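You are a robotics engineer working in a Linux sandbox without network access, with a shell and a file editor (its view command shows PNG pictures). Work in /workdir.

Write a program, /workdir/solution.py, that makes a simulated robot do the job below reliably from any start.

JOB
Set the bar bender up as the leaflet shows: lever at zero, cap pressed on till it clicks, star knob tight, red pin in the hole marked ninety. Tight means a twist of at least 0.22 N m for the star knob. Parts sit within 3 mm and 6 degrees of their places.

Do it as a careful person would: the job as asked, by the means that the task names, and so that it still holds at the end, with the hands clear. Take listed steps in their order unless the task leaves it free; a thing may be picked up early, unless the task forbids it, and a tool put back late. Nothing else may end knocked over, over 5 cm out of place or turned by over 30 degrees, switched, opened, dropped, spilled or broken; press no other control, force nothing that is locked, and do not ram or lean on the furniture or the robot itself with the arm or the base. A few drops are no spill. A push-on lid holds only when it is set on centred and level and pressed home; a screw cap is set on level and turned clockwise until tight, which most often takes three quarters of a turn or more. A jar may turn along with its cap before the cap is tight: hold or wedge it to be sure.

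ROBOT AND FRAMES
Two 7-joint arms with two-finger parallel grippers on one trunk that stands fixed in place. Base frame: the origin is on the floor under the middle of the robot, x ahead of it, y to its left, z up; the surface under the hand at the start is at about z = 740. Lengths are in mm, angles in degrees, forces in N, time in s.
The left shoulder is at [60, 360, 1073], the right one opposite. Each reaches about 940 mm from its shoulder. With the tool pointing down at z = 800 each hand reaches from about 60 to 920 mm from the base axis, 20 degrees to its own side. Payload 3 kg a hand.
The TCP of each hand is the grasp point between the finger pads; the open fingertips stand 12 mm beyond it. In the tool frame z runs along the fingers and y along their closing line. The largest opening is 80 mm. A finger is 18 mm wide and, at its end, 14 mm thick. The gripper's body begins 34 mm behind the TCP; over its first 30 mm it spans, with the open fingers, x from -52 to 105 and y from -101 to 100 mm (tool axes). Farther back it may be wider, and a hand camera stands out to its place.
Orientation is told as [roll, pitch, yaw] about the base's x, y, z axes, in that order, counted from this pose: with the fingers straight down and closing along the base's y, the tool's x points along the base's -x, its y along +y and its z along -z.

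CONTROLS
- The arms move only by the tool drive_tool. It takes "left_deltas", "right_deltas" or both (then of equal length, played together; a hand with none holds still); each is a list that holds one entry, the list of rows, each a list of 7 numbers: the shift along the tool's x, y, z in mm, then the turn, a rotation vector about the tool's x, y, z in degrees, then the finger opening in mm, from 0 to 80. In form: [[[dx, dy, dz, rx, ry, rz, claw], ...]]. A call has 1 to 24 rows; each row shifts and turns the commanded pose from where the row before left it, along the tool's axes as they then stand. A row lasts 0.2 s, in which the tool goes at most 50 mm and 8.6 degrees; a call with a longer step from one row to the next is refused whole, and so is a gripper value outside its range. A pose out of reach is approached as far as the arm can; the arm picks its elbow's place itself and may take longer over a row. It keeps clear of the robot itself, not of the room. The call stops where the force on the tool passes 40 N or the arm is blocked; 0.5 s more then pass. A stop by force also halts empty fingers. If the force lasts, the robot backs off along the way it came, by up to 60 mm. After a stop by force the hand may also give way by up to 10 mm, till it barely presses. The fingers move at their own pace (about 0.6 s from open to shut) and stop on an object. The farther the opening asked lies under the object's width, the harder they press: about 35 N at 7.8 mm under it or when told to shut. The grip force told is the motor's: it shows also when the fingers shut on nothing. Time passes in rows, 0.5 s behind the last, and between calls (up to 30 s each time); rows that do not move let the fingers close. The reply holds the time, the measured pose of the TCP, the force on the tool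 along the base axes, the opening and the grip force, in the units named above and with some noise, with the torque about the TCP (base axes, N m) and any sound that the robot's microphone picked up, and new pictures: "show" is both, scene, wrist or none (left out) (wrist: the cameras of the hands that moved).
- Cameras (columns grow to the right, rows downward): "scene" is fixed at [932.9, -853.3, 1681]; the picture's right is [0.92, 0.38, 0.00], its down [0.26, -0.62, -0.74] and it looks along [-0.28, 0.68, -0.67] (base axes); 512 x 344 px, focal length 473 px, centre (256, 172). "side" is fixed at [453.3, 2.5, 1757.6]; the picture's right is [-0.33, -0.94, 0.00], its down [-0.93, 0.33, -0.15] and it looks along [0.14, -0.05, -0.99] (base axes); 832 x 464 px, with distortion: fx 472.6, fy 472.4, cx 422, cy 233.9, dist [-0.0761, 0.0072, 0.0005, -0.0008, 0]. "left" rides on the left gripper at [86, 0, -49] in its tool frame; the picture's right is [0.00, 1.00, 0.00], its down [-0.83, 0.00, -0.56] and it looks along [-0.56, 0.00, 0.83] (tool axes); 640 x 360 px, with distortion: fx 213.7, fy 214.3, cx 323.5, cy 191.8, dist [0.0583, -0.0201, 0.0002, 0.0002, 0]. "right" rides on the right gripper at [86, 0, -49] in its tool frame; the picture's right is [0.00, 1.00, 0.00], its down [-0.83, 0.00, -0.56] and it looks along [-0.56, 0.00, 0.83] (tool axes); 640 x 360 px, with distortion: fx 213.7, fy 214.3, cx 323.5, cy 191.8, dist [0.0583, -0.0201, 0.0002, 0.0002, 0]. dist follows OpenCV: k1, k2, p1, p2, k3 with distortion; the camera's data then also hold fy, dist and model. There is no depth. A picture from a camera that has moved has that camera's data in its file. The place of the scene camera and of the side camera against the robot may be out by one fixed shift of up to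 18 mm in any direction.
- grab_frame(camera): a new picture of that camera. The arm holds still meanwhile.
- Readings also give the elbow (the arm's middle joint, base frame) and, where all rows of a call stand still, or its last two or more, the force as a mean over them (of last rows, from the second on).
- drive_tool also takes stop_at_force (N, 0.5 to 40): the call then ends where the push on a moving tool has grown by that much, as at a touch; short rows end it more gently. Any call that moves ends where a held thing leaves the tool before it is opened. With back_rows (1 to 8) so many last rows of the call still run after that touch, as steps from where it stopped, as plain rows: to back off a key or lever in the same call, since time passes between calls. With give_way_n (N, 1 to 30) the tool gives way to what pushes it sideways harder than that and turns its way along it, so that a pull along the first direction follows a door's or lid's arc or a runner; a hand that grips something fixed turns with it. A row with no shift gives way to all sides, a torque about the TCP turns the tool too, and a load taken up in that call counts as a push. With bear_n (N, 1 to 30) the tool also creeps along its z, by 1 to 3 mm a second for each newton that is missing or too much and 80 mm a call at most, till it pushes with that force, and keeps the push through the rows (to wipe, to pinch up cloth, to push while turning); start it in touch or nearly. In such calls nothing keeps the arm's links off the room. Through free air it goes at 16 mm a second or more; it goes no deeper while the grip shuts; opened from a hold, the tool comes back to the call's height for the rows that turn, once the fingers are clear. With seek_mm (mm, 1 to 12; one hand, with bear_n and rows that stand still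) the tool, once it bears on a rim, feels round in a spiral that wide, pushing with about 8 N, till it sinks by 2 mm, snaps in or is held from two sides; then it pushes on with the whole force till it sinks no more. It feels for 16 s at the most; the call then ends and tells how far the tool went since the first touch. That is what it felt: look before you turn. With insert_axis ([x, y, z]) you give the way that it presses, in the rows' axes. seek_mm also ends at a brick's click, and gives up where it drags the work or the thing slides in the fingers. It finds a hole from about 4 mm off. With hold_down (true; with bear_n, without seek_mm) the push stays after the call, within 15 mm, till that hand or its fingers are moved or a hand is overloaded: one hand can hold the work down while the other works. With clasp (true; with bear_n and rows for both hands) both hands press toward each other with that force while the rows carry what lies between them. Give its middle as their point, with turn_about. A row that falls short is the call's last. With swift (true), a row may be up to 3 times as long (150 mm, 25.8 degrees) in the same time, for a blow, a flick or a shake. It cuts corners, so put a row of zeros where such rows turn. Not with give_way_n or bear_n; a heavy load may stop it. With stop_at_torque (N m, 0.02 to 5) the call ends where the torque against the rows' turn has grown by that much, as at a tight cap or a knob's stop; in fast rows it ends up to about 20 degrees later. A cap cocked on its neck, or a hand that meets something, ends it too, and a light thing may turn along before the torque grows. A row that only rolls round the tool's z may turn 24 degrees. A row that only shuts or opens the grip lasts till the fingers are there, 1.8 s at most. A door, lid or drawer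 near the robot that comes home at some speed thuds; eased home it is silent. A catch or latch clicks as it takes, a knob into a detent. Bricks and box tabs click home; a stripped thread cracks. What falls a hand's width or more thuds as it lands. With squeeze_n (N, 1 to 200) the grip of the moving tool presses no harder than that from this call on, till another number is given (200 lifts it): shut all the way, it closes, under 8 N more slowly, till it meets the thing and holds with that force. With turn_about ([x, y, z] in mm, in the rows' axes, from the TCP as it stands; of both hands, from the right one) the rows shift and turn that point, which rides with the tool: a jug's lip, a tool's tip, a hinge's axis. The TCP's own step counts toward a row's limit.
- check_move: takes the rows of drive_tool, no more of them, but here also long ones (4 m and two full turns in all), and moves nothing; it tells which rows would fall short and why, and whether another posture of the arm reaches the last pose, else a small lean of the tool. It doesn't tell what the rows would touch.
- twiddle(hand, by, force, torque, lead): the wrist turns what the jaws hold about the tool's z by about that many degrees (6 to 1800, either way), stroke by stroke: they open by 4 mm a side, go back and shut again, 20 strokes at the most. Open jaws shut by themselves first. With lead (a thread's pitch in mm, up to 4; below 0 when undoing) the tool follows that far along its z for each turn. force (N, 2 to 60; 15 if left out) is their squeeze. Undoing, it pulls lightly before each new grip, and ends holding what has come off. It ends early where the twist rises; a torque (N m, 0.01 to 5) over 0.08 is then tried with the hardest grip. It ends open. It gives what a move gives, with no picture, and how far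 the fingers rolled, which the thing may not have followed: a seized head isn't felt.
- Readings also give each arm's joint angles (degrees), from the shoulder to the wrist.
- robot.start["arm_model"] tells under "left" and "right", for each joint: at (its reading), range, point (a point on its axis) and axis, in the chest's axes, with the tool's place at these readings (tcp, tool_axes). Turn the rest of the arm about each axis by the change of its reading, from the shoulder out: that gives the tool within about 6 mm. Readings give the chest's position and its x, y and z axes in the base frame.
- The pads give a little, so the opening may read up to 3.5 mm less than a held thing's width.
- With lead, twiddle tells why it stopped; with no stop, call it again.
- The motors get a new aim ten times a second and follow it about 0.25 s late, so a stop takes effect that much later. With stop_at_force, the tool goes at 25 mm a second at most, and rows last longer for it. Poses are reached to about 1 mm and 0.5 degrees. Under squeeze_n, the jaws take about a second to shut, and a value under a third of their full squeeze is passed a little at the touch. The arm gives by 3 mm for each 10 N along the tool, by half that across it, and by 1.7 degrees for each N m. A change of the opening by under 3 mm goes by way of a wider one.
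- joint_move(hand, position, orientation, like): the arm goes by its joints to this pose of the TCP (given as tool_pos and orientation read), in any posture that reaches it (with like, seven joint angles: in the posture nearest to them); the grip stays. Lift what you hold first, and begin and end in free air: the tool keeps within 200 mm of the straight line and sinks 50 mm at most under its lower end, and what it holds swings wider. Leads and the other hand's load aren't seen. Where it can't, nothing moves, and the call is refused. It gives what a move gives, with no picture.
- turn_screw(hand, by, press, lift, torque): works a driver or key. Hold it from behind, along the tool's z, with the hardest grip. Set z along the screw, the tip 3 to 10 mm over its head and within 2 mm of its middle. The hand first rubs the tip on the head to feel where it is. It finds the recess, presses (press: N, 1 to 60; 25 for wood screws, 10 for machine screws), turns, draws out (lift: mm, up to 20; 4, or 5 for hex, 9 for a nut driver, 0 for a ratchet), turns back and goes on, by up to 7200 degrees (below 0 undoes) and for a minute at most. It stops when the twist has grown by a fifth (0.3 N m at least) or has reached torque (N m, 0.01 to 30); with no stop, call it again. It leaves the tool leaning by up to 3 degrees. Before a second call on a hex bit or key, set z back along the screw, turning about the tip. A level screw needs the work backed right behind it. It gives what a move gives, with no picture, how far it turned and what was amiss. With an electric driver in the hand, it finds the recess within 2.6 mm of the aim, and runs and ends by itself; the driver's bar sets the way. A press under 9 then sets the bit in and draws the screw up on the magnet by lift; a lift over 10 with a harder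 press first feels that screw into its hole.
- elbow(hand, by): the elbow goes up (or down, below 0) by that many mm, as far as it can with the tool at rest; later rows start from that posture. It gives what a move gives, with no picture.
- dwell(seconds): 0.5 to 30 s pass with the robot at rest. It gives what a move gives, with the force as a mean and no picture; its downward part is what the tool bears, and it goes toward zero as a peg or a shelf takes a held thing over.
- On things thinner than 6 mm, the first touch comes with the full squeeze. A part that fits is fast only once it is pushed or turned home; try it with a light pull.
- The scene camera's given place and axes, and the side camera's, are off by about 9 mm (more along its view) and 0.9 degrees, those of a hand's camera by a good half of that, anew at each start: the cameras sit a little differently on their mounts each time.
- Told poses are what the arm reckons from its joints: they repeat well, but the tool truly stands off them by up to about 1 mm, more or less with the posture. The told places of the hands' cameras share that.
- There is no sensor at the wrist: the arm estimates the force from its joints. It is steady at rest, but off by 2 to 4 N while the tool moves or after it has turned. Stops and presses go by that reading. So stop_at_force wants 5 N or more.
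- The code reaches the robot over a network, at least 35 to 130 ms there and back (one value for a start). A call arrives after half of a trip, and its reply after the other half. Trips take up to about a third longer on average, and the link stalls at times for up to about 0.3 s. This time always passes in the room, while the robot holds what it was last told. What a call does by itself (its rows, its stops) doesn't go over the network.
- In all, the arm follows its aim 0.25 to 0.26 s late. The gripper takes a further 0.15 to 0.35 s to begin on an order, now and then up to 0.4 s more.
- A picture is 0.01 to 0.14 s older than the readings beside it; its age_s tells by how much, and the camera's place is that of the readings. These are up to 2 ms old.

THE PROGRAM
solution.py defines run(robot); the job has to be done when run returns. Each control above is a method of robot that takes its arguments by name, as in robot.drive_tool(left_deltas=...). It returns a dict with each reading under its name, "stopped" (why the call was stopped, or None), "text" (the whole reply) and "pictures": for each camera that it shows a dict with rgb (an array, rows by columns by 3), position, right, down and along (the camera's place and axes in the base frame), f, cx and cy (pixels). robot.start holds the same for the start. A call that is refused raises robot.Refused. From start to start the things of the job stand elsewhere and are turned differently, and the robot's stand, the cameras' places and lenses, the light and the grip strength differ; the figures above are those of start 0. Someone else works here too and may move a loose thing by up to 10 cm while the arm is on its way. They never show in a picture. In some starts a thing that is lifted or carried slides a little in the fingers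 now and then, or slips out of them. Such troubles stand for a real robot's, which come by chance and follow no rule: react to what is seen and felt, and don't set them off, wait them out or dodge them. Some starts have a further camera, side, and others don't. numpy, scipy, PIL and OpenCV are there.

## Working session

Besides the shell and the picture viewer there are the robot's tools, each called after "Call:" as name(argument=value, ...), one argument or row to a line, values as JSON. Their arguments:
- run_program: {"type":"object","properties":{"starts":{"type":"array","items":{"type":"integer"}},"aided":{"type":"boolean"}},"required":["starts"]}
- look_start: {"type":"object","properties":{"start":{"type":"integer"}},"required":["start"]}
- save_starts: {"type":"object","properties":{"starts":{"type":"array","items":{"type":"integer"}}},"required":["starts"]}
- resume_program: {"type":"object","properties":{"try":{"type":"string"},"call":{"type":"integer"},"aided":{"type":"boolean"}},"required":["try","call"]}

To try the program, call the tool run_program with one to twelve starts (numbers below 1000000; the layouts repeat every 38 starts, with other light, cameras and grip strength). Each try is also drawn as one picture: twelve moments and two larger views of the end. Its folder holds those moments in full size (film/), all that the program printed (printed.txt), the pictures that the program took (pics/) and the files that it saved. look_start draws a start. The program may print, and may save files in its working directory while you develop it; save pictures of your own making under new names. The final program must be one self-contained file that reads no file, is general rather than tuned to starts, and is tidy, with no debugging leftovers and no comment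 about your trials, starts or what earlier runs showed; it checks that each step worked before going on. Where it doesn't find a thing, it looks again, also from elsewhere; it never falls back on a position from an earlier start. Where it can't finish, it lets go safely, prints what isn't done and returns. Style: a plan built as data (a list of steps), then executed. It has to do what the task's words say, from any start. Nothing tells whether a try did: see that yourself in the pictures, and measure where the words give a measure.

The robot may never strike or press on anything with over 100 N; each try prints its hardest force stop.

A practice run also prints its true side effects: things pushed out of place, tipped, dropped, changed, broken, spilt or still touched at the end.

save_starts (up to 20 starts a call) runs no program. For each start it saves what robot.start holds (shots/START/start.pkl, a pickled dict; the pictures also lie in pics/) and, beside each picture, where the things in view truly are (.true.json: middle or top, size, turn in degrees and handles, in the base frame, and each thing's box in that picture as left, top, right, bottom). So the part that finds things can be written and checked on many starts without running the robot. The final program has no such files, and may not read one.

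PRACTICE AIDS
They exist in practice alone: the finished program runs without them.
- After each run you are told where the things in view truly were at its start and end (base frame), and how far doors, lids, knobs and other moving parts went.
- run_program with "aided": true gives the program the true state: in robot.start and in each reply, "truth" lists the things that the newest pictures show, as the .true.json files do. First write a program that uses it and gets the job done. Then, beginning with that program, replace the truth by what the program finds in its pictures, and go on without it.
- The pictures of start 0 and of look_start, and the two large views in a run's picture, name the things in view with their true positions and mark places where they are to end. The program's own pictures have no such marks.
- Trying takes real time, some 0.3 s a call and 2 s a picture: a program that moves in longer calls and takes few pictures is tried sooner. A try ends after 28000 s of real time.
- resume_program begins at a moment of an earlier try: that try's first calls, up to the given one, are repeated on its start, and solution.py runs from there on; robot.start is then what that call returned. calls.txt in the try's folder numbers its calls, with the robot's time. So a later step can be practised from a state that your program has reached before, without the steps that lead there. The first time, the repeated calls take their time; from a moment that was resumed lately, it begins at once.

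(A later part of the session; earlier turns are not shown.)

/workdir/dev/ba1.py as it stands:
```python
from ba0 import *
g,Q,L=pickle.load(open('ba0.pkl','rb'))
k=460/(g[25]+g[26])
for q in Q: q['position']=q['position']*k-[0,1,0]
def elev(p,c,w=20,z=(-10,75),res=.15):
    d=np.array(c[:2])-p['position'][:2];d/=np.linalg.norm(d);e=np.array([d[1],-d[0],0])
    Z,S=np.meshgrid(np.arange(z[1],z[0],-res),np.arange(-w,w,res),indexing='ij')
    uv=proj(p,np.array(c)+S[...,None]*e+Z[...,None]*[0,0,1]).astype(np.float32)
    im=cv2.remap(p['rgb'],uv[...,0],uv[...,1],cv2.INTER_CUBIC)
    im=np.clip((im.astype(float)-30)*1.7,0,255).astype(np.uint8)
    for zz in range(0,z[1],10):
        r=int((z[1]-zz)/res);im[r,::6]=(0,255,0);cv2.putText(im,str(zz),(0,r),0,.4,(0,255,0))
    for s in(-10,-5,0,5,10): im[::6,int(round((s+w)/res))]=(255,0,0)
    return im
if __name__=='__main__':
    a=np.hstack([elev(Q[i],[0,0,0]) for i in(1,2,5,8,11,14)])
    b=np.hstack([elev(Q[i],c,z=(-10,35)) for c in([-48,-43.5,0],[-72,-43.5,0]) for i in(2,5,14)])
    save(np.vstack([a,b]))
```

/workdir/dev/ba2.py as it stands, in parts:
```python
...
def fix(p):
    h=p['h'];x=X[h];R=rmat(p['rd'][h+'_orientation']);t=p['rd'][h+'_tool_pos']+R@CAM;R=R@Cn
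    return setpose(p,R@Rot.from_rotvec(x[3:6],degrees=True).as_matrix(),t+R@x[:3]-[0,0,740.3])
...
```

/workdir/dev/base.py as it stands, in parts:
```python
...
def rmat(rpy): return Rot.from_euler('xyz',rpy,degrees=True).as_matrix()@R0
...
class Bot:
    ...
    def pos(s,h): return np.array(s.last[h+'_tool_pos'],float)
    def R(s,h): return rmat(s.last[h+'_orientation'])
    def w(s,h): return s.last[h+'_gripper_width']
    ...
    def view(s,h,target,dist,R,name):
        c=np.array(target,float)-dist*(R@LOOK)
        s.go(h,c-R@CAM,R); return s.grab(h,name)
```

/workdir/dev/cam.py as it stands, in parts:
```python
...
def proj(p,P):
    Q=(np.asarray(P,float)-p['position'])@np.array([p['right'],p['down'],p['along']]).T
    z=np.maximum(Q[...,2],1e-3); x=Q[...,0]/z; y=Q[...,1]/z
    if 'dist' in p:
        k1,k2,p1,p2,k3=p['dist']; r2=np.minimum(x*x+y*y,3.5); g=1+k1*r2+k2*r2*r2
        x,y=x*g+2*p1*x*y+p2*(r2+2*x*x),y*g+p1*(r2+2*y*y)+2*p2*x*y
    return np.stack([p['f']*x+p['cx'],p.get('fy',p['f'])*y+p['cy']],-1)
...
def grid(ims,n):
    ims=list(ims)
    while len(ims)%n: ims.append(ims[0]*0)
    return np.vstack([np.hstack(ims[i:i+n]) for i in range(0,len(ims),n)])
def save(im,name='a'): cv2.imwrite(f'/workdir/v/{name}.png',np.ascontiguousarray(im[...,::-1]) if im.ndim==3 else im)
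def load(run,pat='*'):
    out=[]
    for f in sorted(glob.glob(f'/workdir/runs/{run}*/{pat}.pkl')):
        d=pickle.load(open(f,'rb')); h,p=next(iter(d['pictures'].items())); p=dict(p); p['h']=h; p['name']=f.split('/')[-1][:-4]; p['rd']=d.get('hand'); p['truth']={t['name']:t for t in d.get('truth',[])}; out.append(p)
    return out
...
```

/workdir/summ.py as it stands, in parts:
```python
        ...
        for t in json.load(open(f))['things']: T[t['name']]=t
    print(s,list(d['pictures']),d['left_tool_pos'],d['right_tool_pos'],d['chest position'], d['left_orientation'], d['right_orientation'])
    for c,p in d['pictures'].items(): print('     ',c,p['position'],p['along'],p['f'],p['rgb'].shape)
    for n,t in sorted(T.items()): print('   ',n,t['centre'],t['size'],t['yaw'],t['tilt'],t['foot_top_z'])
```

Call:
run_program(
  starts=[0],
)

```text
start 0: the program ran to its end; ended at 48 s after 49 calls; force stops 0; side effects: none; picture: runs/004_start0/film.png
truly, at the start (base frame, mm): bending lever middle [625.0, -267.0, 762.0], turned 11.0 degrees; counter roller middle [702.0, 167.0, 753.0], turned -43.0 degrees; forming roll middle [851.0, 225.0, 753.0], turned -112.0 degrees; nylon washer middle [555.0, 23.0, 744.0], turned -157.0 degrees; stop block middle [534.0, -75.0, 758.0], turned 88.0 degrees; angle pin middle [824.0, -286.0, 768.0], turned -168.0 degrees; retaining cap middle [613.0, 143.0, 747.0], turned 89.0 degrees; star knob middle [815.0, 139.0, 754.0], turned -99.0 degrees
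truly, at the end (base frame, mm): bending lever middle [625.0, -267.0, 762.0], turned 11.0 degrees; counter roller middle [702.0, 167.0, 753.0], turned -43.0 degrees; forming roll middle [851.0, 225.0, 753.0], turned -112.0 degrees; nylon washer middle [555.0, 23.0, 744.0], turned -157.0 degrees; stop block middle [534.0, -75.0, 758.0], turned 88.0 degrees; angle pin middle [824.0, -286.0, 768.0], turned -168.0 degrees; retaining cap middle [613.0, 143.0, 747.0], turned 89.0 degrees; star knob middle [815.0, 139.0, 754.0], turned -99.0 degrees; pin block middle [755.0, -370.0, 755.0], turned -90.0 degrees
2 ] [ 0.  -0.1  0. ] [704.9 -20.1 896.3] [-0.2, 0.0, -20.3] [-0.7, -0.5, -0.4] 1.0
rel [0, 0, 2, 0, 0, 0] 2 {} [-0.19  0.08  4.3 ] [-0.   0.1 -0. ] [705.1 -20.1 892. ] [-0.2, 0.1, -20.3] [-1.2, -0.2, 0.0] 1.0
rel [0, 0, 2, 0, 0, 0] 2 {} [-0.14 -0.05  3.9 ] [0. 0. 0.] [705.2 -20.2 888.1] [-0.2, 0.1, -20.3] [-1.6, 0.2, 0.7] 1.0
rel [0, 0, 2, 0, 0, 0] 2 {} [0.22 0.04 3.9 ] [0. 0. 0.] [705.  -20.1 884.2] [-0.2, 0.1, -20.3] [-0.3, -0.3, 0.4] 1.0
rel [0, 0, 3, 0, 0, 0] 5 {'stop_at_force': 8} [-0.18  0.22 15.2 ] [ 0.  -0.1  0. ] [705.2 -20.  869. ] [-0.2, 0.0, -20.3] [-0.8, 0.7, -0.3] 1.6
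rel [0, 0, -10, 0, 0, 0] 3 {} [  0.47  -0.28 -30.3 ] [0. 0. 0.] [704.7 -20.  899.3] [-0.2, 0.0, -20.3] [-1.8, 0.1, -0.4] 1.2
{'stopped': None, 'text': 'left hand would fall short: row 2 (row 2: the arm is stretched; short by 140.0 mm and 0.0 degrees; no clear posture reaches the last pose from here)', 'left hand would fall short': 'row 2 (row 2: the arm is stretched; short by 140.0 mm and 0.0 degrees; no clear posture reaches the last pose from here)', 'pictures': {}}
{'stopped': None, 'text': 'every row is in reach', 'every row is in reach': '', 'pictures': {}}
{'stopped': None, 'text': 'left hand would fall short: row 1 (row 1: joint 7 at its end (1 is at the shoulder); short by 0.0 mm and 35.0 degrees; another posture of the arm reaches the last pose)', 'left hand would fall short': 'row 1 (row 1: joint 7 at its end (1 is at the shoulder); short by 0.0 mm and 35.0 degrees; another posture of the arm reaches the last pose)', 'pictures': {}}
go left [ 550  250 1000] [  0.   0. -90.] -> [548.7 249.8 999.3] [0.5, -0.1, -89.9] F [-1.3, -0.6, -2.9] w 79.9 t 32.9
go left [550.   71.1 993.4] [  0.  -55.8 -90. ] -> [550.5  70.4 993.5] [-0.2, -55.7, -89.4] F [-3.5, 1.9, -1.7] w 79.9 t 34.9
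go right [ 550 -130  910] [0. 0. 0.] -> [ 548.6 -130.5  909. ] [-0.2, 0.1, 0.0] F [-0.2, 0.1, 1.2] w 79.9 t 37.4
go right [ 550 -130  910] [ 0.  0. 45.] -> [ 550.2 -130.3  910.3] [-0.1, -0.1, 45.1] F [-0.8, 1.7, 3.1] w 30.3 t 39.3
go right [ 550 -130  910] [ 0.  0. 90.] -> [ 550.4 -130.2  910.7] [-0.1, -0.1, 90.0] F [-1.4, 1.4, 2.9] w 79.6 t 41.2
go right [ 550 -130  910] [ 0.  0. 90.] -> [ 550.1 -129.8  909.5] [-0.1, 0.0, 90.0] F [-1.3, 1.1, 3.3] w 29.6 t 42.9
go right [ 550 -130  910] [  0.   0. 180.] -> [ 549.7 -128.9  909.8] [0.0, -0.5, -179.7] F [-0.5, 1.2, 6.2] w 29.6 t 45.9
go right [ 550 -130 1060] [  0.   0. 180.] -> [ 549.7 -131.6 1060.4] [-0.3, 0.0, 179.6] F [-0.9, 1.1, 6.1] w 29.6 t 47.4
```

```bash
cd /workdir; head -32 runs/004*/printed.txt | cut -c1-900
```

```text
go right [ 450 -480 1080] [0. 0. 0.] -> [ 449.8 -481.  1080.6] [0.2, 0.0, 0.1] F [0.3, 1.7, 0.0] w 79.9 t 1.8
go left [705 -20 900] [  0.   0. -20.] -> [705.6 -19.6 900.1] [-0.2, 0.0, -19.8] F [0.5, 0.1, -0.4] w 79.9 t 5.0
rel [0, 0, 0, 0, 0, 0] 1 {} [ 0.53 -1.47 -0.29] [0. 0. 0.] [704.6 -20.8 900.4] [-0.2, 0.0, -19.8] [-1.3, 0.7, -0.6] 1.5
rel [0, 0, 0, 0, 0, 0] 1 {} [0.03 0.09 0.2 ] [-0.   0.1 -0. ] [704.6 -20.7 900.2] [-0.2, 0.1, -19.8] [-1.3, 0.9, -0.2] 0.8
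rel [0, 0, 0, 0, 0, 0] 1 {} [-0.03 -0.09 -0.1 ] [0. 0. 0.] [704.6 -20.8 900.3] [-0.2, 0.1, -19.8] [-1.0, 0.0, -0.4] 0.8
rel [0.3, 0, 0, 0, 0, 0] 1 {} [0.65 0.62 0.4 ] [0. 0. 0.] [704.2 -20.  899.9] [-0.2, 0.1, -19.8] [-1.3, -0.3, 0.5] 0.8
rel [0.3, 0, 0, 0, 0, 0] 1 {} [-0.14 -0.38  0.1 ] [0. 0. 0.] [704.2 -20.4 899.8] [-0.2, 0.1, -19.8] [-1.6, -0.3, 0.0] 1.0
rel [0.3, 0, 0, 0, 0, 0] 1 {} [0. 0. 0.] [0. 0. 0.] [704.2 -20.4 899.8] [-0.2, 0.1, -19.8] [-1.8, 0.3, 0.0] 0.8
rel [-0.3, 0, 0, 0, 0, 0] 1 {} [0. 0. 0.] [0. 0. 0.] [704.2 -20.4 899.8] [-0.2, 0.1, -19.8] [-1.9, 0.3, 0.0] 0.8
rel [-0.3, 0, 0, 0, 0, 0] 1 {} [0. 0. 0.] [0. 0. 0.] [704.2 -20.4 899.8] [-0.2, 0.1, -19.8] [-2.0, 0.6, -0.3] 0.8
rel [-0.3, 0, 0, 0, 0, 0] 1 {} [0. 0. 0.] [0. 0. 0.] [704.2 -20.4 899.8] [-0.2, 0.1, -19.8] [-2.4, 0.4, -0.4] 0.8
rel [0, 0.5, 0, 0, 0, 0] 1 {} [-0.77  0.81 -0.4 ] [ 0.  -0.1  0. ] [705.2 -19.9 900.2] [-0.2, 0.0, -19.8] [-1.5, -1.1, 0.7] 0.8
rel [0, 0.5, 0, 0, 0, 0] 1 {} [ 0.09 -0.03  0.2 ] [-0.   0.1 -0. ] [705.1 -19.9 900. ] [-0.2, 0.1, -19.8] [-1.3, -0.6, 0.5] 0.8
rel [0, 0.5, 0, 0, 0, 0] 1 {} [0.42 0.59 0.2 ] [0. 0. 0.] [704.9 -19.2 899.8] [-0.2, 0.1, -19.8] [-1.2, -0.7, -0.5] 0.7
rel [0, -0.5, 0, 0, 0, 0] 1 {} [0. 0. 0.] [0. 0. 0.] [704.9 -19.2 899.8] [-0.2, 0.1, -19.8] [-1.0, -1.2, -0.1] 0.9
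rel [0, -0.5, 0, 0, 0, 0] 1 {} [-0.71 -0.81 -0.3 ] [ 0.  -0.1  0. ] [705.3 -20.2 900.1] [-0.2, 0.0, -19.8] [-1.0, 0.3, 1.0] 0.8
rel [0, -0.5, 0, 0, 0, 0] 1 {} [0.13 0.06 0.3 ] [-0.   0.1 -0. ] [705.2 -20.1 899.8] [-0.2, 0.1, -19.8] [-0.6, 0.6, 0.4] 0.8
rel [0, 0, 0, 0, 0, 0.3] 1 {} [ 0.4  -0.36  0.2 ] [-0.   0.   0.5] [704.7 -20.3 899.6] [-0.2, 0.1, -20.3] [-0.8, 0.4, -0.2] 0.8
rel [0, 0, 0, 0, 0, 0.3] 1 {} [-0.   0.   0.2] [0. 0. 0.] [704.7 -20.3 899.4] [-0.2, 0.1, -20.3] [-0.7, 0.6, -0.1] 0.8
rel [0, 0, 0, 0, 0, -0.3] 1 {} [ 0.  -0.  -0.1] [0. 0. 0.] [704.7 -20.3 899.5] [-0.2, 0.1, -20.3] [-0.9, 0.5, -0.1] 0.7
rel [0, 0, 0, 0, 0, -0.3] 1 {} [0. 0. 0.] [0. 0. 0.] [704.7 -20.3 899.5] [-0.2, 0.1, -20.3] [-1.0, 0.9, 0.0] 0.8
go left [705 -20 900] [  0.   0. -20.] -> [704.5 -20.3 900.4] [0.1, -0.3, -19.8] F [-2.1, -0.7, -0.5] w 79.9 t 21.8
go left [705 -20 900] [  0.   0. -20.] -> [705.6 -19.7 899.7] [0.2, 0.4, -19.8] F [0.3, 0.7, 0.1] w 79.9 t 22.6
go left [705 -20 900] [  0.   0. -20.] -> [704.5 -20.4 899.5] [-0.2, 0.1, -20.3] F [-1.0, 1.1, 0.2] w 79.9 t 23.4
rel [0, 0, 2, 0, 0, 0] 2 {} [-0.28  0.43  3.2 ] [ 0.  -0.1  0. ] [704.9 -20.1 896.3] [-0.2, 0.0, -20.3] [-0.7, -0.5, -0.4] 1.0
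rel [0, 0, 2, 0, 0, 0] 2 {} [-0.19  0.08  4.3 ] [-0.   0.1 -0. ] [705.1 -20.1 892. ] [-0.2, 0.1, -20.3] [-1.2, -0.2, 0.0] 1.0
rel [0, 0, 2, 0, 0, 0] 2 {} [-0.14 -0.05  3.9 ] [0. 0. 0.] [705.2 -20.2 888.1] [-0.2, 0.1, -20.3] [-1.6, 0.2, 0.7] 1.0
rel [0, 0, 2, 0, 0, 0] 2 {} [0.22 0.04 3.9 ] [0. 0. 0.] [705.  -20.1 884.2] [-0.2, 0.1, -20.3] [-0.3, -0.3, 0.4] 1.0
rel [0, 0, 3, 0, 0, 0] 5 {'stop_at_force': 8} [-0.18  0.22 15.2 ] [ 0.  -0.1  0. ] [705.2 -20.  869. ] [-0.2, 0.0, -20.3] [-0.8, 0.7, -0.3] 1.6
rel [0, 0, -10, 0, 0, 0] 3 {} [  0.47  -0.28 -30.3 ] [0. 0. 0.] [704.7 -20.  899.3] [-0.2, 0.0, -20.3] [-1.8, 0.1, -0.4] 1.2
{'stopped': None, 'text': 'left hand would fall short: row 2 (row 2: the arm is stretched; short by 140.0 mm and 0.0 degrees; no clear posture reaches the last pose from here)', 'left hand would fall short': 'row 2 (row 2: the arm is stretched; short by 140.0 mm and 0.0 degrees; no clear posture reaches the last pose from here)', 'pictures': {}}
{'stopped': None, 'text': 'every row is in reach', 'every row is in reach': '', 'pictures': {}}
```

```bash
cd /workdir/dev; cat > hs.py <<'E'
from ba2 import *
L=[fix(p) for p in load('004','*hand')]
ims=[]
for k,p in enumerate(L):
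    t=np.array(p['rd']['right_tool_pos'])-[0,0,740.3];res=.55
    Z,S=np.meshgrid(np.arange(270,-30,-res),np.arange(-150,150,res),indexing='ij')
    uv=proj(p,t+S[...,None]*[-1,0,0]+Z[...,None]*[0,0,1]).astype(np.float32)
    im=np.clip(cv2.remap(p['rgb'],uv[...,0],uv[...,1],cv2.INTER_CUBIC)*1.3,0,255).astype(np.uint8)
    for v in range(-140,150,20):
        c=int(round((v+150)/res));im[::6,c]=(0,255,0);cv2.putText(im,str(v),(c-10,10),0,.3,(255,255,0))
    for v in range(-20,270,20):
        r=int(round((270-v)/res));im[r,::6]=(0,255,0);cv2.putText(im,str(v),(0,r),0,.35,(255,255,0))
    ims.append(im)
save(grid(ims,3))
E
python3 hs.py
```

```text
(no output)
```

View /workdir/v/a.png

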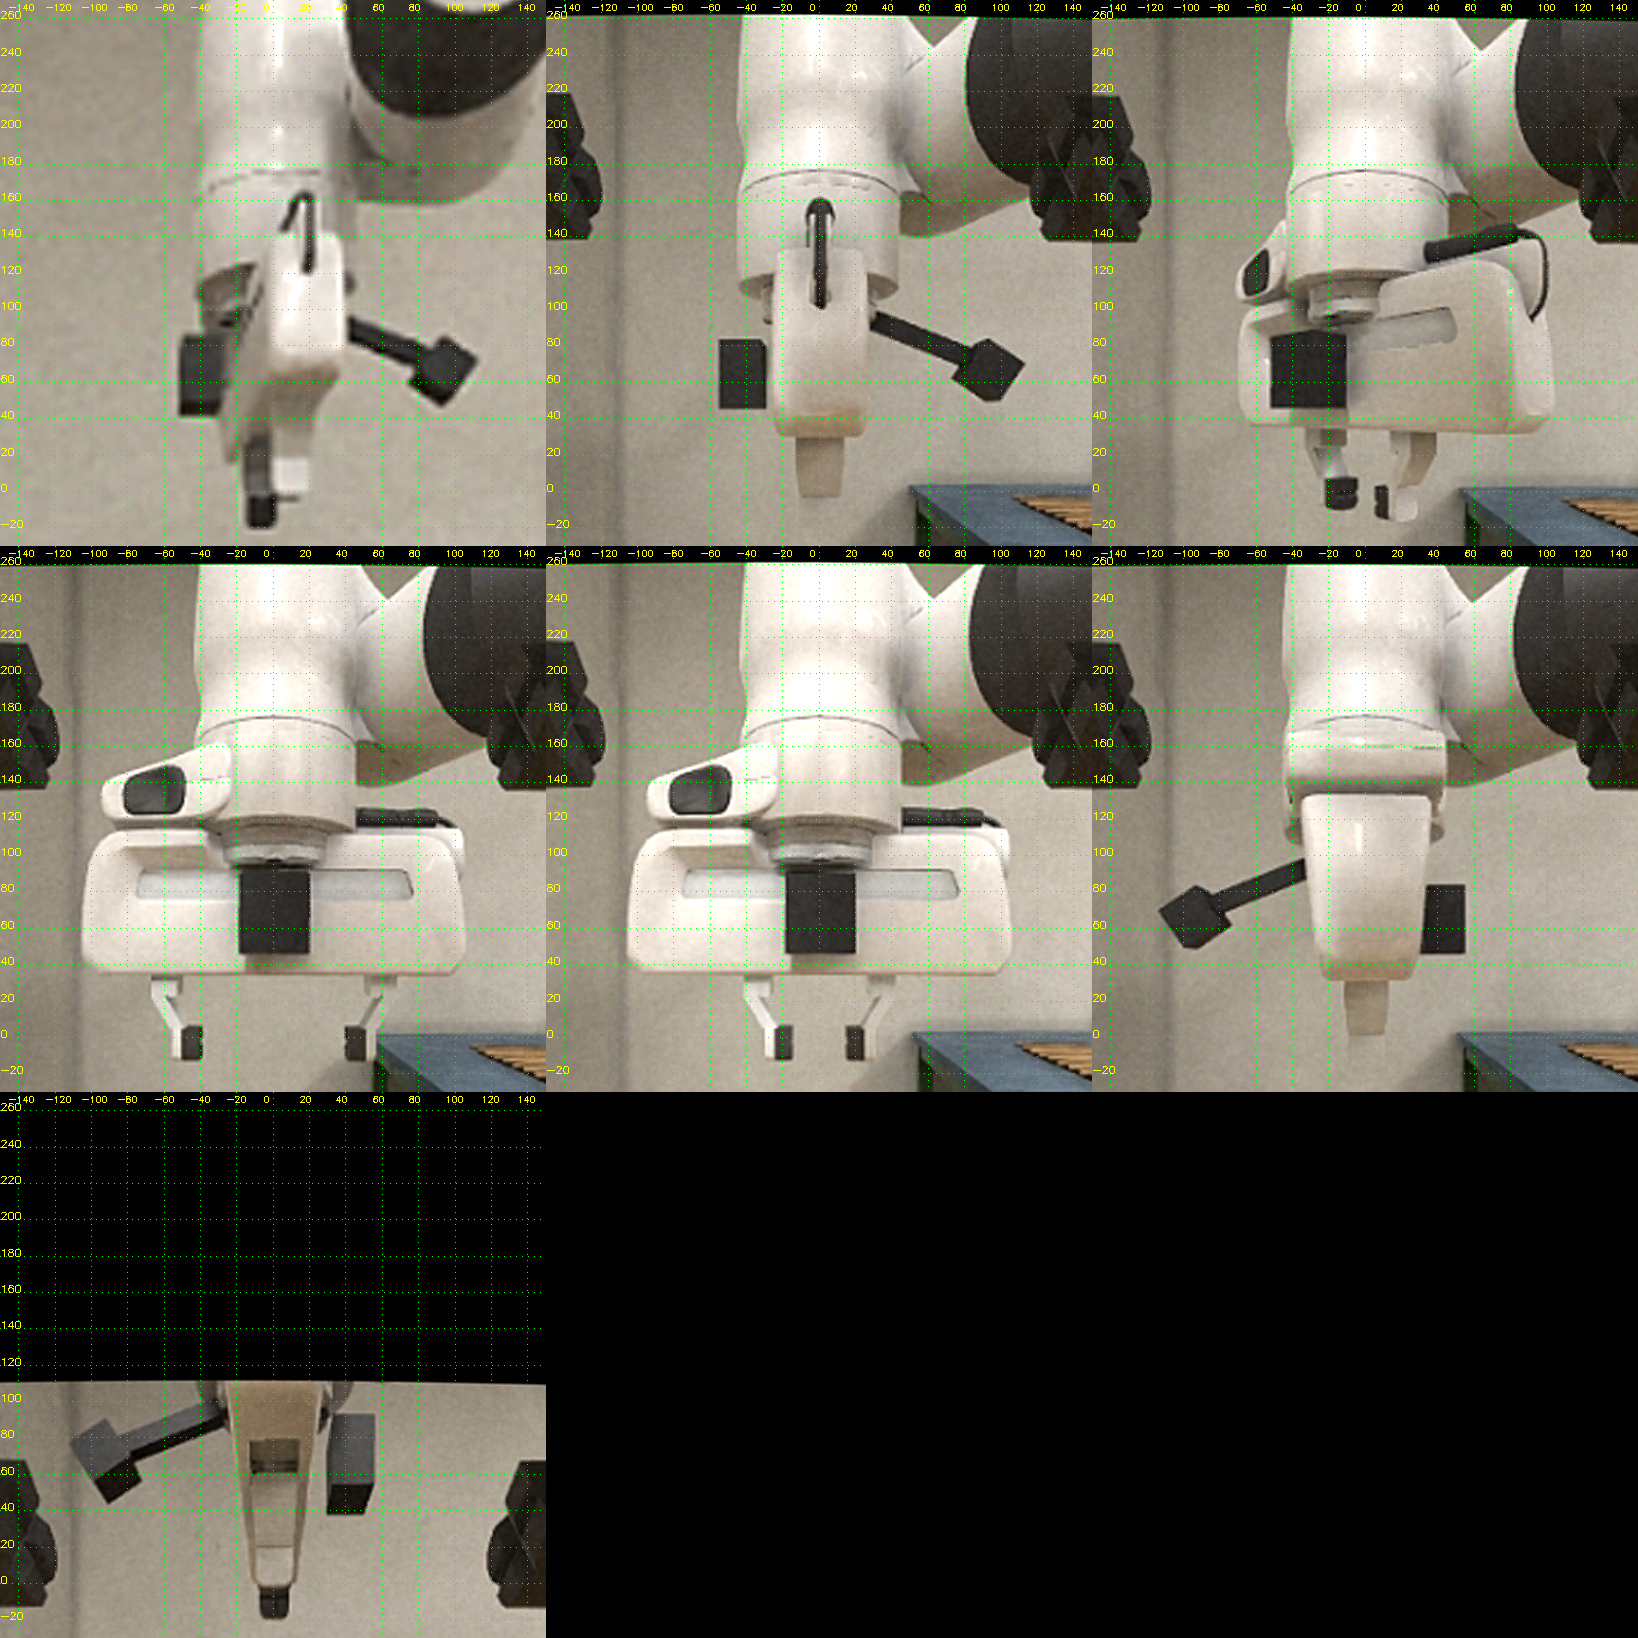

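```bash
mkdir -p /workdir/src; cd /workdir/src; cat > 10_geometry.py <<'E'
"""Sets up the bar bender as its leaflet shows.

The hand cameras are calibrated on the base plate. Every part is found by fitting a 3-D model
to the pictures, measured again in the fingers, lowered into its place and checked there.
Lengths are in mm and angles in degrees; poses are 4 x 4 matrices.
"""
import copy
import itertools
from dataclasses import dataclass
from typing import Callable

import cv2
import numpy as np
from scipy.ndimage import gaussian_filter1d
from scipy.optimize import least_squares
from scipy.spatial import ConvexHull
from scipy.spatial.transform import Rotation

inv = np.linalg.inv
norm = np.linalg.norm
X, Y, Z = np.eye(3)


class Setback(Exception):
    """A step did not work out."""


# ---------------------------------------------------------------- poses

def unit(v):
    return v / np.maximum(norm(v, axis=-1, keepdims=True), 1e-9)


def pose_of(rotation, position):
    pose = np.eye(4)
    pose[:3, :3], pose[:3, 3] = rotation, position
    return pose


def shift(x=0.0, y=0.0, z=0.0):
    return pose_of(np.eye(3), (x, y, z))


def turn(x=0.0, y=0.0, z=0.0):
    """The pose that turns by this rotation vector."""
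    return pose_of(cv2.Rodrigues(np.radians([x, y, z], dtype=float))[0], 0)


def apply(pose, points):
    return np.asarray(points, float) @ pose[:3, :3].T + pose[:3, 3]


def rotation_vector(pose):
    return Rotation.from_matrix(pose[:3, :3]).as_rotvec(degrees=True)


def yaw_of(pose):
    return np.degrees(np.arctan2(pose[1, 0], pose[0, 0]))


def angle_between(a, b):
    return np.degrees(np.arccos(np.clip(unit(a) @ unit(b), -1, 1)))


def nudged(pose, step):
    """The pose shifted by step[:3] and turned in place by step[3:], both in the outer axes."""
    return pose_of(turn(*step[3:])[:3, :3] @ pose[:3, :3], pose[:3, 3] + step[:3])


def step_between(a, b):
    return np.r_[b[:3, 3] - a[:3, 3], rotation_vector(b @ inv(a))]


# ---------------------------------------------------------------- shapes

def circle(radius, x=0.0, y=0.0, corners=40):
    angles = np.arange(corners) * 2 * np.pi / corners
    return np.c_[x + radius * np.cos(angles), y + radius * np.sin(angles)]


def rectangle(length, width, x=0.0, y=0.0):
    return np.array([(1, 1), (-1, 1), (-1, -1), (1, -1)]) * (length / 2, width / 2) + (x, y)


def at_height(outline, z):
    return np.c_[outline, np.full(len(outline), float(z))]


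class Solid:
    """An outline drawn up from `low` to `high`, with its upper edge rounded off by `bevel`."""

    def __init__(self, outline, low, high, colour=None, bevel=0.0, place=np.eye(4)):
        outline = np.asarray(outline, float)
        rings = [at_height(outline, low), at_height(outline, high - bevel)]
        inward = unit(outline.mean(0) - outline)
        for angle in np.radians((30, 60, 90) if bevel else ()):
            rings.append(at_height(outline + inward * bevel * (1 - np.cos(angle)),
                                   high - bevel * (1 - np.sin(angle))))
        self.rings, self.axis = apply(place, rings), place[:3, 2]
        self.corners = self.rings.reshape(-1, 3)
        self.planes = np.unique(ConvexHull(self.corners).equations.round(3), axis=0)
        self.colour = colour

    def lines(self):
        """Yields the edges as: start, end, and the normals of the two faces that meet there."""
        ahead = np.roll(self.rings, -1, 1)
        sides = unit(np.cross((ahead - self.rings)[:-1], np.diff(self.rings, axis=0)))
        top = np.broadcast_to(self.axis, sides[:1].shape)
        faces = np.concatenate([-top, sides, top])
        for k, ring in enumerate(self.rings):
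            yield from zip(ring, ahead[k], faces[k], faces[k + 1])
        for k, side in enumerate(sides):
            yield from zip(self.rings[k], self.rings[k + 1], np.roll(side, 1, 0), side)

    def surface(self, spacing):
        """Points strewn over the surface, with their normals."""
        ends = [np.broadcast_to(ring.mean(0), ring.shape)[None] for ring in self.rings[[0, -1]]]
        rings = np.concatenate([ends[0], self.rings, ends[1]])
        ahead = np.roll(rings, -1, 1)
        triangles = np.concatenate([np.stack([rings[:-1], ahead[:-1], ahead[1:]], 2),
                                    np.stack([rings[:-1], ahead[1:], rings[1:]], 2)]).reshape(-1, 3, 3)
        normals = np.cross(triangles[:, 1] - triangles[:, 0], triangles[:, 2] - triangles[:, 0])
        area = np.cumsum(norm(normals, axis=1)) / 2
        chosen = np.searchsorted(area, np.arange(spacing ** 2 / 2, area[-1], spacing ** 2))
        mix = np.random.default_rng(0).dirichlet((1, 1, 1), len(chosen))
        return np.einsum("ij,ijk->ik", mix, triangles[chosen]), unit(normals[chosen])

    def hides(self, points, eye):
        """Which of the points lie behind or inside this solid, seen from the eye."""
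        start = points @ self.planes[:, :3].T + self.planes[:, 3]
        slope = self.planes[:, :3] @ eye + self.planes[:, 3] - start
        crossing = -start / np.where(np.abs(slope) < 1e-9, 1e-9, slope)
        return np.where(slope < 0, crossing, 0.003).max(1) < np.where(slope >= 0, crossing, 1).min(1)


@dataclass
class Mark:
    """A label or the mouth of a hole on a level face, which looks up or down."""
    outline: np.ndarray
    z: float
    colour: str = None
    facing: int = 1

    def lines(self):
        ring = at_height(self.outline, self.z)
        for start, end in zip(ring, np.roll(ring, -1, 0)):
            yield start, end, self.facing * Z, self.facing * Z

    def covers(self, points):
        low, high = self.outline.min(0) - 1, self.outline.max(0) + 1
        return (np.abs(points[:, 2] - self.z) < 0.1) & ((points[:, :2] > low) & (points[:, :2] < high)).all(1)

    def surface(self):
        rim = self.outline[::len(self.outline) // 4]
        return at_height((rim + self.outline.mean(0)) / 2, self.z), np.tile(self.facing * Z, (len(rim), 1))


def bore(radius, height, x=0.0, y=0.0, colour="shade"):
    mouth = circle(radius, x, y, 32)
    return [Mark(mouth, height, colour), Mark(mouth, 0, colour, -1)]


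class Shape:
    """Solids and marks, sampled into the edge points and coloured points that a camera may see."""

    def __init__(self, solids, marks=(), spacing=2.5):
        self.solids = solids
        self.corners = np.vstack([solid.corners for solid in solids])
        shown = [solid for solid in solids if solid.colour]
        edges = []
        for source in [*shown, *marks]:
            for start, end, one, other in source.lines():
                count = max(1, round(norm(end - start) / spacing))
                sharp = isinstance(source, Mark) or one @ other < 0.5
                edges += [[*(start + (end - start) * (k + 0.5) / count), *(end - start) / count,
                           *one, *other, sharp] for k in range(count)]
        self.edges = np.array(edges)
        patches = [(*mark.surface(), mark.colour) for mark in marks if mark.colour]
        for solid in shown:
            points, normals = solid.surface(1.6 * spacing)
            bare = ~np.any([np.zeros(len(points), bool)] + [mark.covers(points) for mark in marks], 0)
            patches.append((points[bare], normals[bare], solid.colour))
        self.points = np.vstack([patch[0] for patch in patches])
        self.normals = np.vstack([patch[1] for patch in patches])
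        self.colours = np.concatenate([np.full(len(points), COLOURS.index(colour))
                                       for points, _, colour in patches])

    def _unhidden(self, points, pose, view):
        eye = apply(inv(pose), view.eye)
        seen = view.shows(apply(pose, points))
        for solid in self.solids if len(self.solids) > 1 else ():
            depth = (points @ solid.planes[:, :3].T + solid.planes[:, 3]).max(1)
            seen &= ~solid.hides(points, eye) | ((depth < 0.05) & (depth > -1.5))
        return seen

    def seen_edges(self, pose, view):
        """Middles and spans, in the shape's own frame, of the bits of edge that the view shows."""
        sight = unit(apply(inv(pose), view.eye) - self.edges[:, :3])
        one, other = ((sight * self.edges[:, k:k + 3]).sum(1) for k in (6, 9))
        outline = (one > 0) != (other > 0)
        crease = (self.edges[:, 12] > 0) & (np.minimum(one, other) > 0.15)
        edges = self.edges[outline | crease]
        edges = edges[self._unhidden(edges[:, :3], pose, view)]
        return edges[:, :3], edges[:, 3:6]

    def seen_points(self, pose, view):
        """The coloured points that the view shows, and which share they are of those facing it."""
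        facing = (unit(apply(inv(pose), view.eye) - self.points) * self.normals).sum(1) > 0.3
        points, colours = self.points[facing], self.colours[facing]
        seen = self._unhidden(points, pose, view)
        return points[seen], colours[seen], seen.sum() / max(1, len(seen))


def box(x, y, z, colour=None, place=np.eye(4)):
    """A solid that spans the three ranges."""
    outline = rectangle(abs(x[1] - x[0]), abs(y[1] - y[0]), np.mean(x), np.mean(y))
    return Solid(outline, *z, colour, place=place)


E
cat > 20_things.py <<'E'
# ---------------------------------------------------------------- the things of the job

COLOURS = ("red", "blue", "black", "white", "grey", "steel", "yellow", "brass", "brown", "shade", "wood")
TABLE_Z = 740.0
PLATE_THICKNESS = 16.0
HOLE_90 = (66.9, 20.7)

PLATE = Shape(
    [box((-95, 115), (-135, 115), (-PLATE_THICKNESS, 0), "grey"),
     Solid(circle(7.7, corners=16), 0, 44.5), Solid(circle(4, corners=12), 44.5, 58),
     *(Solid(circle(4, x, -43.1, 12), 0, 22) for x in (-46.2, -70.2)),
     *(Solid(circle(7.5, x, y, 8), 0, 5) for x in (-81, 101) for y in (-121, 101))],
    [*(Mark(rectangle(15.3, 26.2, x, y), 0, "white") for x, y in ((89.25, 27.3), (82.35, -43.7), (43.85, 82.4))),
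     *(Mark(rectangle(15.3, 16, x, -115.1), 0, "yellow") for x in (-22, 22)),
     *(Mark(circle(5.1, x, y, 16), 0, "shade") for x, y in (HOLE_90, (61.8, -32.8), (32.8, 61.9))),
     Mark(rectangle(16.2, 75.4, -70.1, 40.1), 0, "white")],
    spacing=5)

ALONG_X = turn(y=90)
LEVER = Shape(
    [Solid([(-22, -12), (-12, -22), (62, -22), (84, -10), (84, 10), (62, 22), (-12, 22), (-22, 12)], 0, 9, "black"),
     box((70, 160), (-10, 10), (0, 9), "black"),
     Solid(circle(12), 150, 235, "red", 3, shift(z=12) @ ALONG_X),
     Solid(circle(4.8, 46, 0, 20), 9, 45, "steel", 0.8)],
    bore(8.3, 9, colour=None), spacing=4)
ROLLER = Shape([Solid(circle(18, corners=48), 0, 26, "brass", 0.8)], bore(5.4, 26))
ROLL = Shape([Solid(circle(25, corners=56), 0, 26, "steel", 0.8)], bore(8.3, 26), spacing=3)
WASHER = Shape([Solid(circle(16), 0, 9, "white")], bore(8.3, 9, colour=None), spacing=2)
CAP = Shape([Solid(circle(11), 0, 15, "yellow", 1.5)], spacing=1.5)
STAR = circle(18.4 - 1.6 * np.cos(6 * np.arange(72) * np.pi / 36), corners=72)
KNOB = Shape([Solid(STAR, 14, 28, "black", 1.5), Solid(circle(12, corners=32), 0, 14, "black")])
BLOCK = Shape([box((-14, 14), (-24, 24), (0, 36), "blue")], bore(4.4, 36, 0, 12) + bore(4.4, 36, 0, -12), spacing=3)
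PIN = Shape([Solid(circle(11), 27, 56, "red", 4), Solid(circle(4.7, corners=20), 0, 27, "steel")], spacing=2)
HOLDER = Shape([box((-25, 25), (-25, 25), (0, 30), "brown")], bore(5.5, 30)[:1], spacing=4)


E
cat > 30_vision.py <<'E'
# ---------------------------------------------------------------- pictures

CAMERA_MOUNT = shift(86, 0, -49) @ turn(y=-34.22) @ turn(z=90)


def finger_solids(opening, spare=0.0):
    """Both fingers in the tool frame: the pad, the slanted neck and the root of each."""
    solids = []
    for side in (0, 180):
        place = turn(z=side) @ shift(y=opening / 2) @ pose_of(np.c_[Y, Z, X], 0)
        solids += [Solid(rectangle(14 + 2 * spare, 18 + 2 * spare, 7, 3), -9 - spare, 9 + spare, place=place),
                   Solid([(8 - spare, -6), (13 - spare, -34), (27 + spare, -34), (27 + spare, -20), (14 + spare, -2)],
                         -10.5 - spare, 10.5 + spare, place=place)]
    return solids


def ramp(value, zero, one):
    return np.clip((value - zero) / (one - zero), 0, 1)


class View:
    """A hand camera's picture, placed by the tool's pose and the camera's mount."""

    def __init__(self, picture, tool, mount, opening):
        self.focal = np.array([picture["f"], picture.get("fy", picture["f"])])
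        self.centre = np.array([picture["cx"], picture["cy"]])
        self.distortion = np.array(picture.get("dist", np.zeros(5)), float)
        self.rgb = np.asarray(picture["rgb"], np.float32)
        self.size = np.array(self.rgb.shape[1::-1])
        red, green, blue = np.log(self.rgb + 20).transpose(2, 0, 1)
        self.tones = np.dstack([(red + 2 * green + blue) / 4, 1.5 * (red - green), blue - green])
        self.tool, self.mount = tool, mount
        self.fingers = finger_solids(opening, spare=1.5)

    def seen_from(self, frame):
        """The same picture with its place told in another frame."""
        other = copy.copy(self)
        other.tool = inv(frame) @ self.tool
        return other

    @property
    def eye(self):
        return apply(self.tool, self.mount[:3, 3])

    def project(self, points):
        camera = self.tool @ self.mount
        local = (points - camera[:3, 3]) @ camera[:3, :3]
        depth = np.maximum(local[..., 2], 1e-2)
        x, y = local[..., 0] / depth, local[..., 1] / depth
        k1, k2, p1, p2, k3 = self.distortion
        r2 = np.minimum(x * x + y * y, 3.5)
        gain = 1 + r2 * (k1 + r2 * (k2 + r2 * k3)) + 2 * np.clip(p1 * y + p2 * x, -0.1, 0.1)
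        return np.stack([x * gain + p2 * r2, y * gain + p1 * r2], -1) * self.focal + self.centre

    def frames(self, pixels):
        return ((pixels > 3) & (pixels < self.size - 4)).all(-1)

    def shows(self, points):
        seen = self.frames(self.project(points))
        local = apply(inv(self.tool), points)
        for finger in self.fingers:
            seen &= ~finger.hides(local, self.mount[:3, 3])
        return seen

    def trace(self, middles, spans):
        """Pixels, normals and lengths that these bits of edge have in the picture."""
        pixels = self.project(middles)
        along = (self.project(middles + 0.1 * spans) - pixels) * 10
        return pixels, unit(along[:, ::-1] * (1, -1)), norm(along, axis=1)

    def snap(self, pixels, normals, reach):
        """Offset and strength of the likeliest edge within reach along each normal."""
        offsets = np.arange(-reach - 3, reach + 3.1, 0.5)
        lines = pixels[:, None] + normals[:, None] * offsets[:, None]
        sideways = (normals[:, ::-1] * (1, -1))[:, None]
        profile = sum(cv2.remap(self.tones, (lines + k * sideways).astype(np.float32), None, cv2.INTER_LINEAR,
                                borderMode=cv2.BORDER_REPLICATE) for k in (-1, 0, 1)) / 3
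        slope = 2 * norm(gaussian_filter1d(profile, 1.6, axis=1, order=1, mode="nearest"), axis=2)
        before, here, after = slope[:, 5:-7], slope[:, 6:-6], slope[:, 7:-5]
        peaks = offsets[6:-6] + 0.25 * (before - after) / np.minimum(before - 2 * here + after, -1e-9)
        strength = np.where((here >= before) & (here > after), here, 0)
        best = (np.sqrt(strength) * np.exp(-0.7 * (offsets[6:-6] / reach) ** 2)).argmax(1)
        rows = np.arange(len(pixels))
        return np.clip(peaks[rows, best], -reach - 1, reach + 1), strength[rows, best]


# ---------------------------------------------------------------- fitting shapes to pictures

@dataclass
class Match:
    """Edge points of a shape paired with the edges found beside them in one view."""
    view: View
    points: np.ndarray
    found: np.ndarray
    normals: np.ndarray
    weights: np.ndarray

    def misses(self, pose):
        return ((self.view.project(apply(pose, self.points)) - self.found) * self.normals).sum(1)


def match_edges(shape, pose, view, reach):
    points, spans = shape.seen_edges(pose, view)
    if len(points) < 5:
        return None
    pixels, normals, lengths = view.trace(apply(pose, points), spans @ pose[:3, :3].T)
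    offsets, strengths = view.snap(pixels, normals, reach)
    weights = ramp(strengths, 0.015, 0.09) * np.minimum(lengths / 3, 1)
    return Match(view, points, pixels + normals * offsets[:, None], normals, weights)


def robust_solve(misses, weights, start, leeway, scale):
    """The parameters with the least misses, where gross misses count little and `leeway` is their prior spread."""
    values = np.array(start, float)
    base = misses(values)
    slopes = np.array([(misses(values + step) - base) / 0.01 for step in 0.01 * np.eye(len(values))]).T
    prior = np.diag((0.7 / np.maximum(leeway, 1e-4)) ** 2)
    change = np.zeros(len(values))
    for spread in scale * np.array([4, 2, 1.5, 1, 1, 1]):
        trust = weights / (1 + ((base + slopes @ change) / spread) ** 2) ** 2
        change = -np.linalg.solve(slopes.T * trust @ slopes + prior, slopes.T @ (trust * base) + prior @ values)
    return values + change


def fit(shape, pose, views, leeway, reaches=(5, 3, 2, 2)):
    """Moves the shape, by about `leeway` along and round x, y, z at most, till its edges lie on those seen."""
    step = np.zeros(6)
    for reach in reaches:
        matches = [m for m in (match_edges(shape, nudged(pose, step), view, reach) for view in views) if m]
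        if not matches:
            break
        step = robust_solve(lambda s: np.concatenate([m.misses(nudged(pose, s)) for m in matches]),
                            np.concatenate([m.weights for m in matches]), step, leeway, 0.5 * reach)
    return nudged(pose, step)


E
cd ../dev; cat > sol.py <<'E'
import glob as _g
exec(compile(''.join(open(f).read() for f in sorted(_g.glob('/workdir/src/*.py'))),'solution','exec'))
import pickle,json,time,sys
from cam import load,start,truth,grid,save
from base import rmat
np.set_printoptions(suppress=True,precision=2,linewidth=170)
def toolpose(rd,h): return pose_of(rmat(rd[h+'_orientation']),rd[h+'_tool_pos'])
def true_pose(t):
    P=shift(*t['centre'][:2],t['foot_top_z'][0])@turn(z=t['yaw'])
    return P@shift(-106.5) if t['name']=='bending lever' else P
def overlay(v,items,at=None,r=50,size=270,label=''):
    if at is None: s=size/640; M=np.array([[-s,0,s*639],[0,-s,s*359]]); sz=(size,int(360*s))
    else:
        u=v.project(np.array(at,float)); r=r*214/max(30,(inv(v.tool@v.mount)@[*at,1])[2]); s=size/2/r; M=np.array([[-s,0,s*(u[0]+r)],[0,-s,s*(u[1]+r)]]); sz=(size,size)
    im=cv2.warpAffine(v.rgb.astype(np.uint8),M,sz,flags=cv2.INTER_CUBIC)
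    for k,(sh,P) in enumerate(items):
        p,_=sh.seen_edges(P,v)
        for q in v.project(apply(P,p))@M[:,:2].T+M[:,2]:
            cv2.circle(im,(int(round(q[0])),int(round(q[1]))),0 if s<1.5 else 1,(0,255,0),-1)
    cv2.putText(im,label,(2,12),0,.42,(0,255,255),1)
    return im
E
cat > t1.py <<'E'
from sol import *
XX={'left':np.array([1.35,2.12,5.29,-.28,.37,-.18]),'right':np.array([2.38,4.08,-3.33,-.13,-.18,-.13])}
def V(p):
    h=p['h'];x=XX[h];return View(p,shift(z=-.4)@toolpose(p['rd'],h),CAMERA_MOUNT@shift(*x[:3])@turn(*x[3:]),80)
ims=[]
for n,f,sh in(('forming roll',0,ROLL),('counter roller',0,ROLLER),('star knob',0,KNOB),('retaining cap',0,CAP),('nylon washer',0,WASHER),('stop block',0,BLOCK),('angle pin','pin',PIN),('bending lever','lever',LEVER)):
    L=load('003','*'+(f or n.replace(' ','_')))
    if f=='lever': L=L[5:9]
    L=L[:4]
    vs=[V(p) for p in L];P0=true_pose(L[0]['truth'][n]);t=time.time()
    P=fit(sh,P0,vs,[10,10,10,0,0,10]);print(n,step_between(P0,P),round(time.time()-t,2))
    print('    ',*[step_between(P,fit(sh,P,[v],[10,10,0,0,0,10]))[:2] for v in vs])
    ims+=[overlay(v,[(sh,P)],apply(P,sh.corners.mean(0)),150 if f=='lever' else 36) for v in (vs[0],vs[1],vs[3])]
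save(grid(ims,6))
E
python3 t1.py
```

```text
forming roll [ 0.01 -0.24 -0.49  0.    0.    4.46] 0.03
     [-0.12  0.14] [ 0.96 -0.03] [-0.01  0.11] [-0.07 -0.35]
counter roller [ 0.54 -0.3  -0.77 -0.    0.    6.91] 0.02
     [0.3  0.43] [0.55 0.1 ] [-0.13 -0.41] [ 0.01 -0.22]
star knob [-0.93  1.1   1.11 -0.    0.   -0.06] 0.05
     [-0.1  -0.48] [-0.91 -1.03] [0.77 0.03] [0.64 0.34]
retaining cap [ 0.07 -0.22 -0.79 -0.   -0.    3.67] 0.03
     [0.62 0.41] [0.39 0.03] [ 0.21 -0.17] [-0.25 -0.15]
nylon washer [ 0.78  0.27 -0.52 -0.    0.    4.01] 0.04
     [-0.13  0.22] [ 0.02 -0.01] [-0.11  0.04] [ 0.19 -0.29]
stop block [ 0.84 -0.09 -0.98 -0.   -0.   -0.2 ] 0.04
     [0.24 0.12] [-0.06 -0.68] [-0.   -0.07] [-0.09 -0.  ]
angle pin [ 0.18  0.32 -1.41  0.   -0.   -6.95] 0.04
     [ 1.  -0.5] [-0.72 -0.7 ] [0.7  3.09] [0.07 0.07]
bending lever [-0.33 -0.8   0.58 -0.    0.    0.24] 0.08
     [-0.39 -0.22] [ 0.74 -0.05] [-0.47 -0.01] [-0.4   0.26]
```

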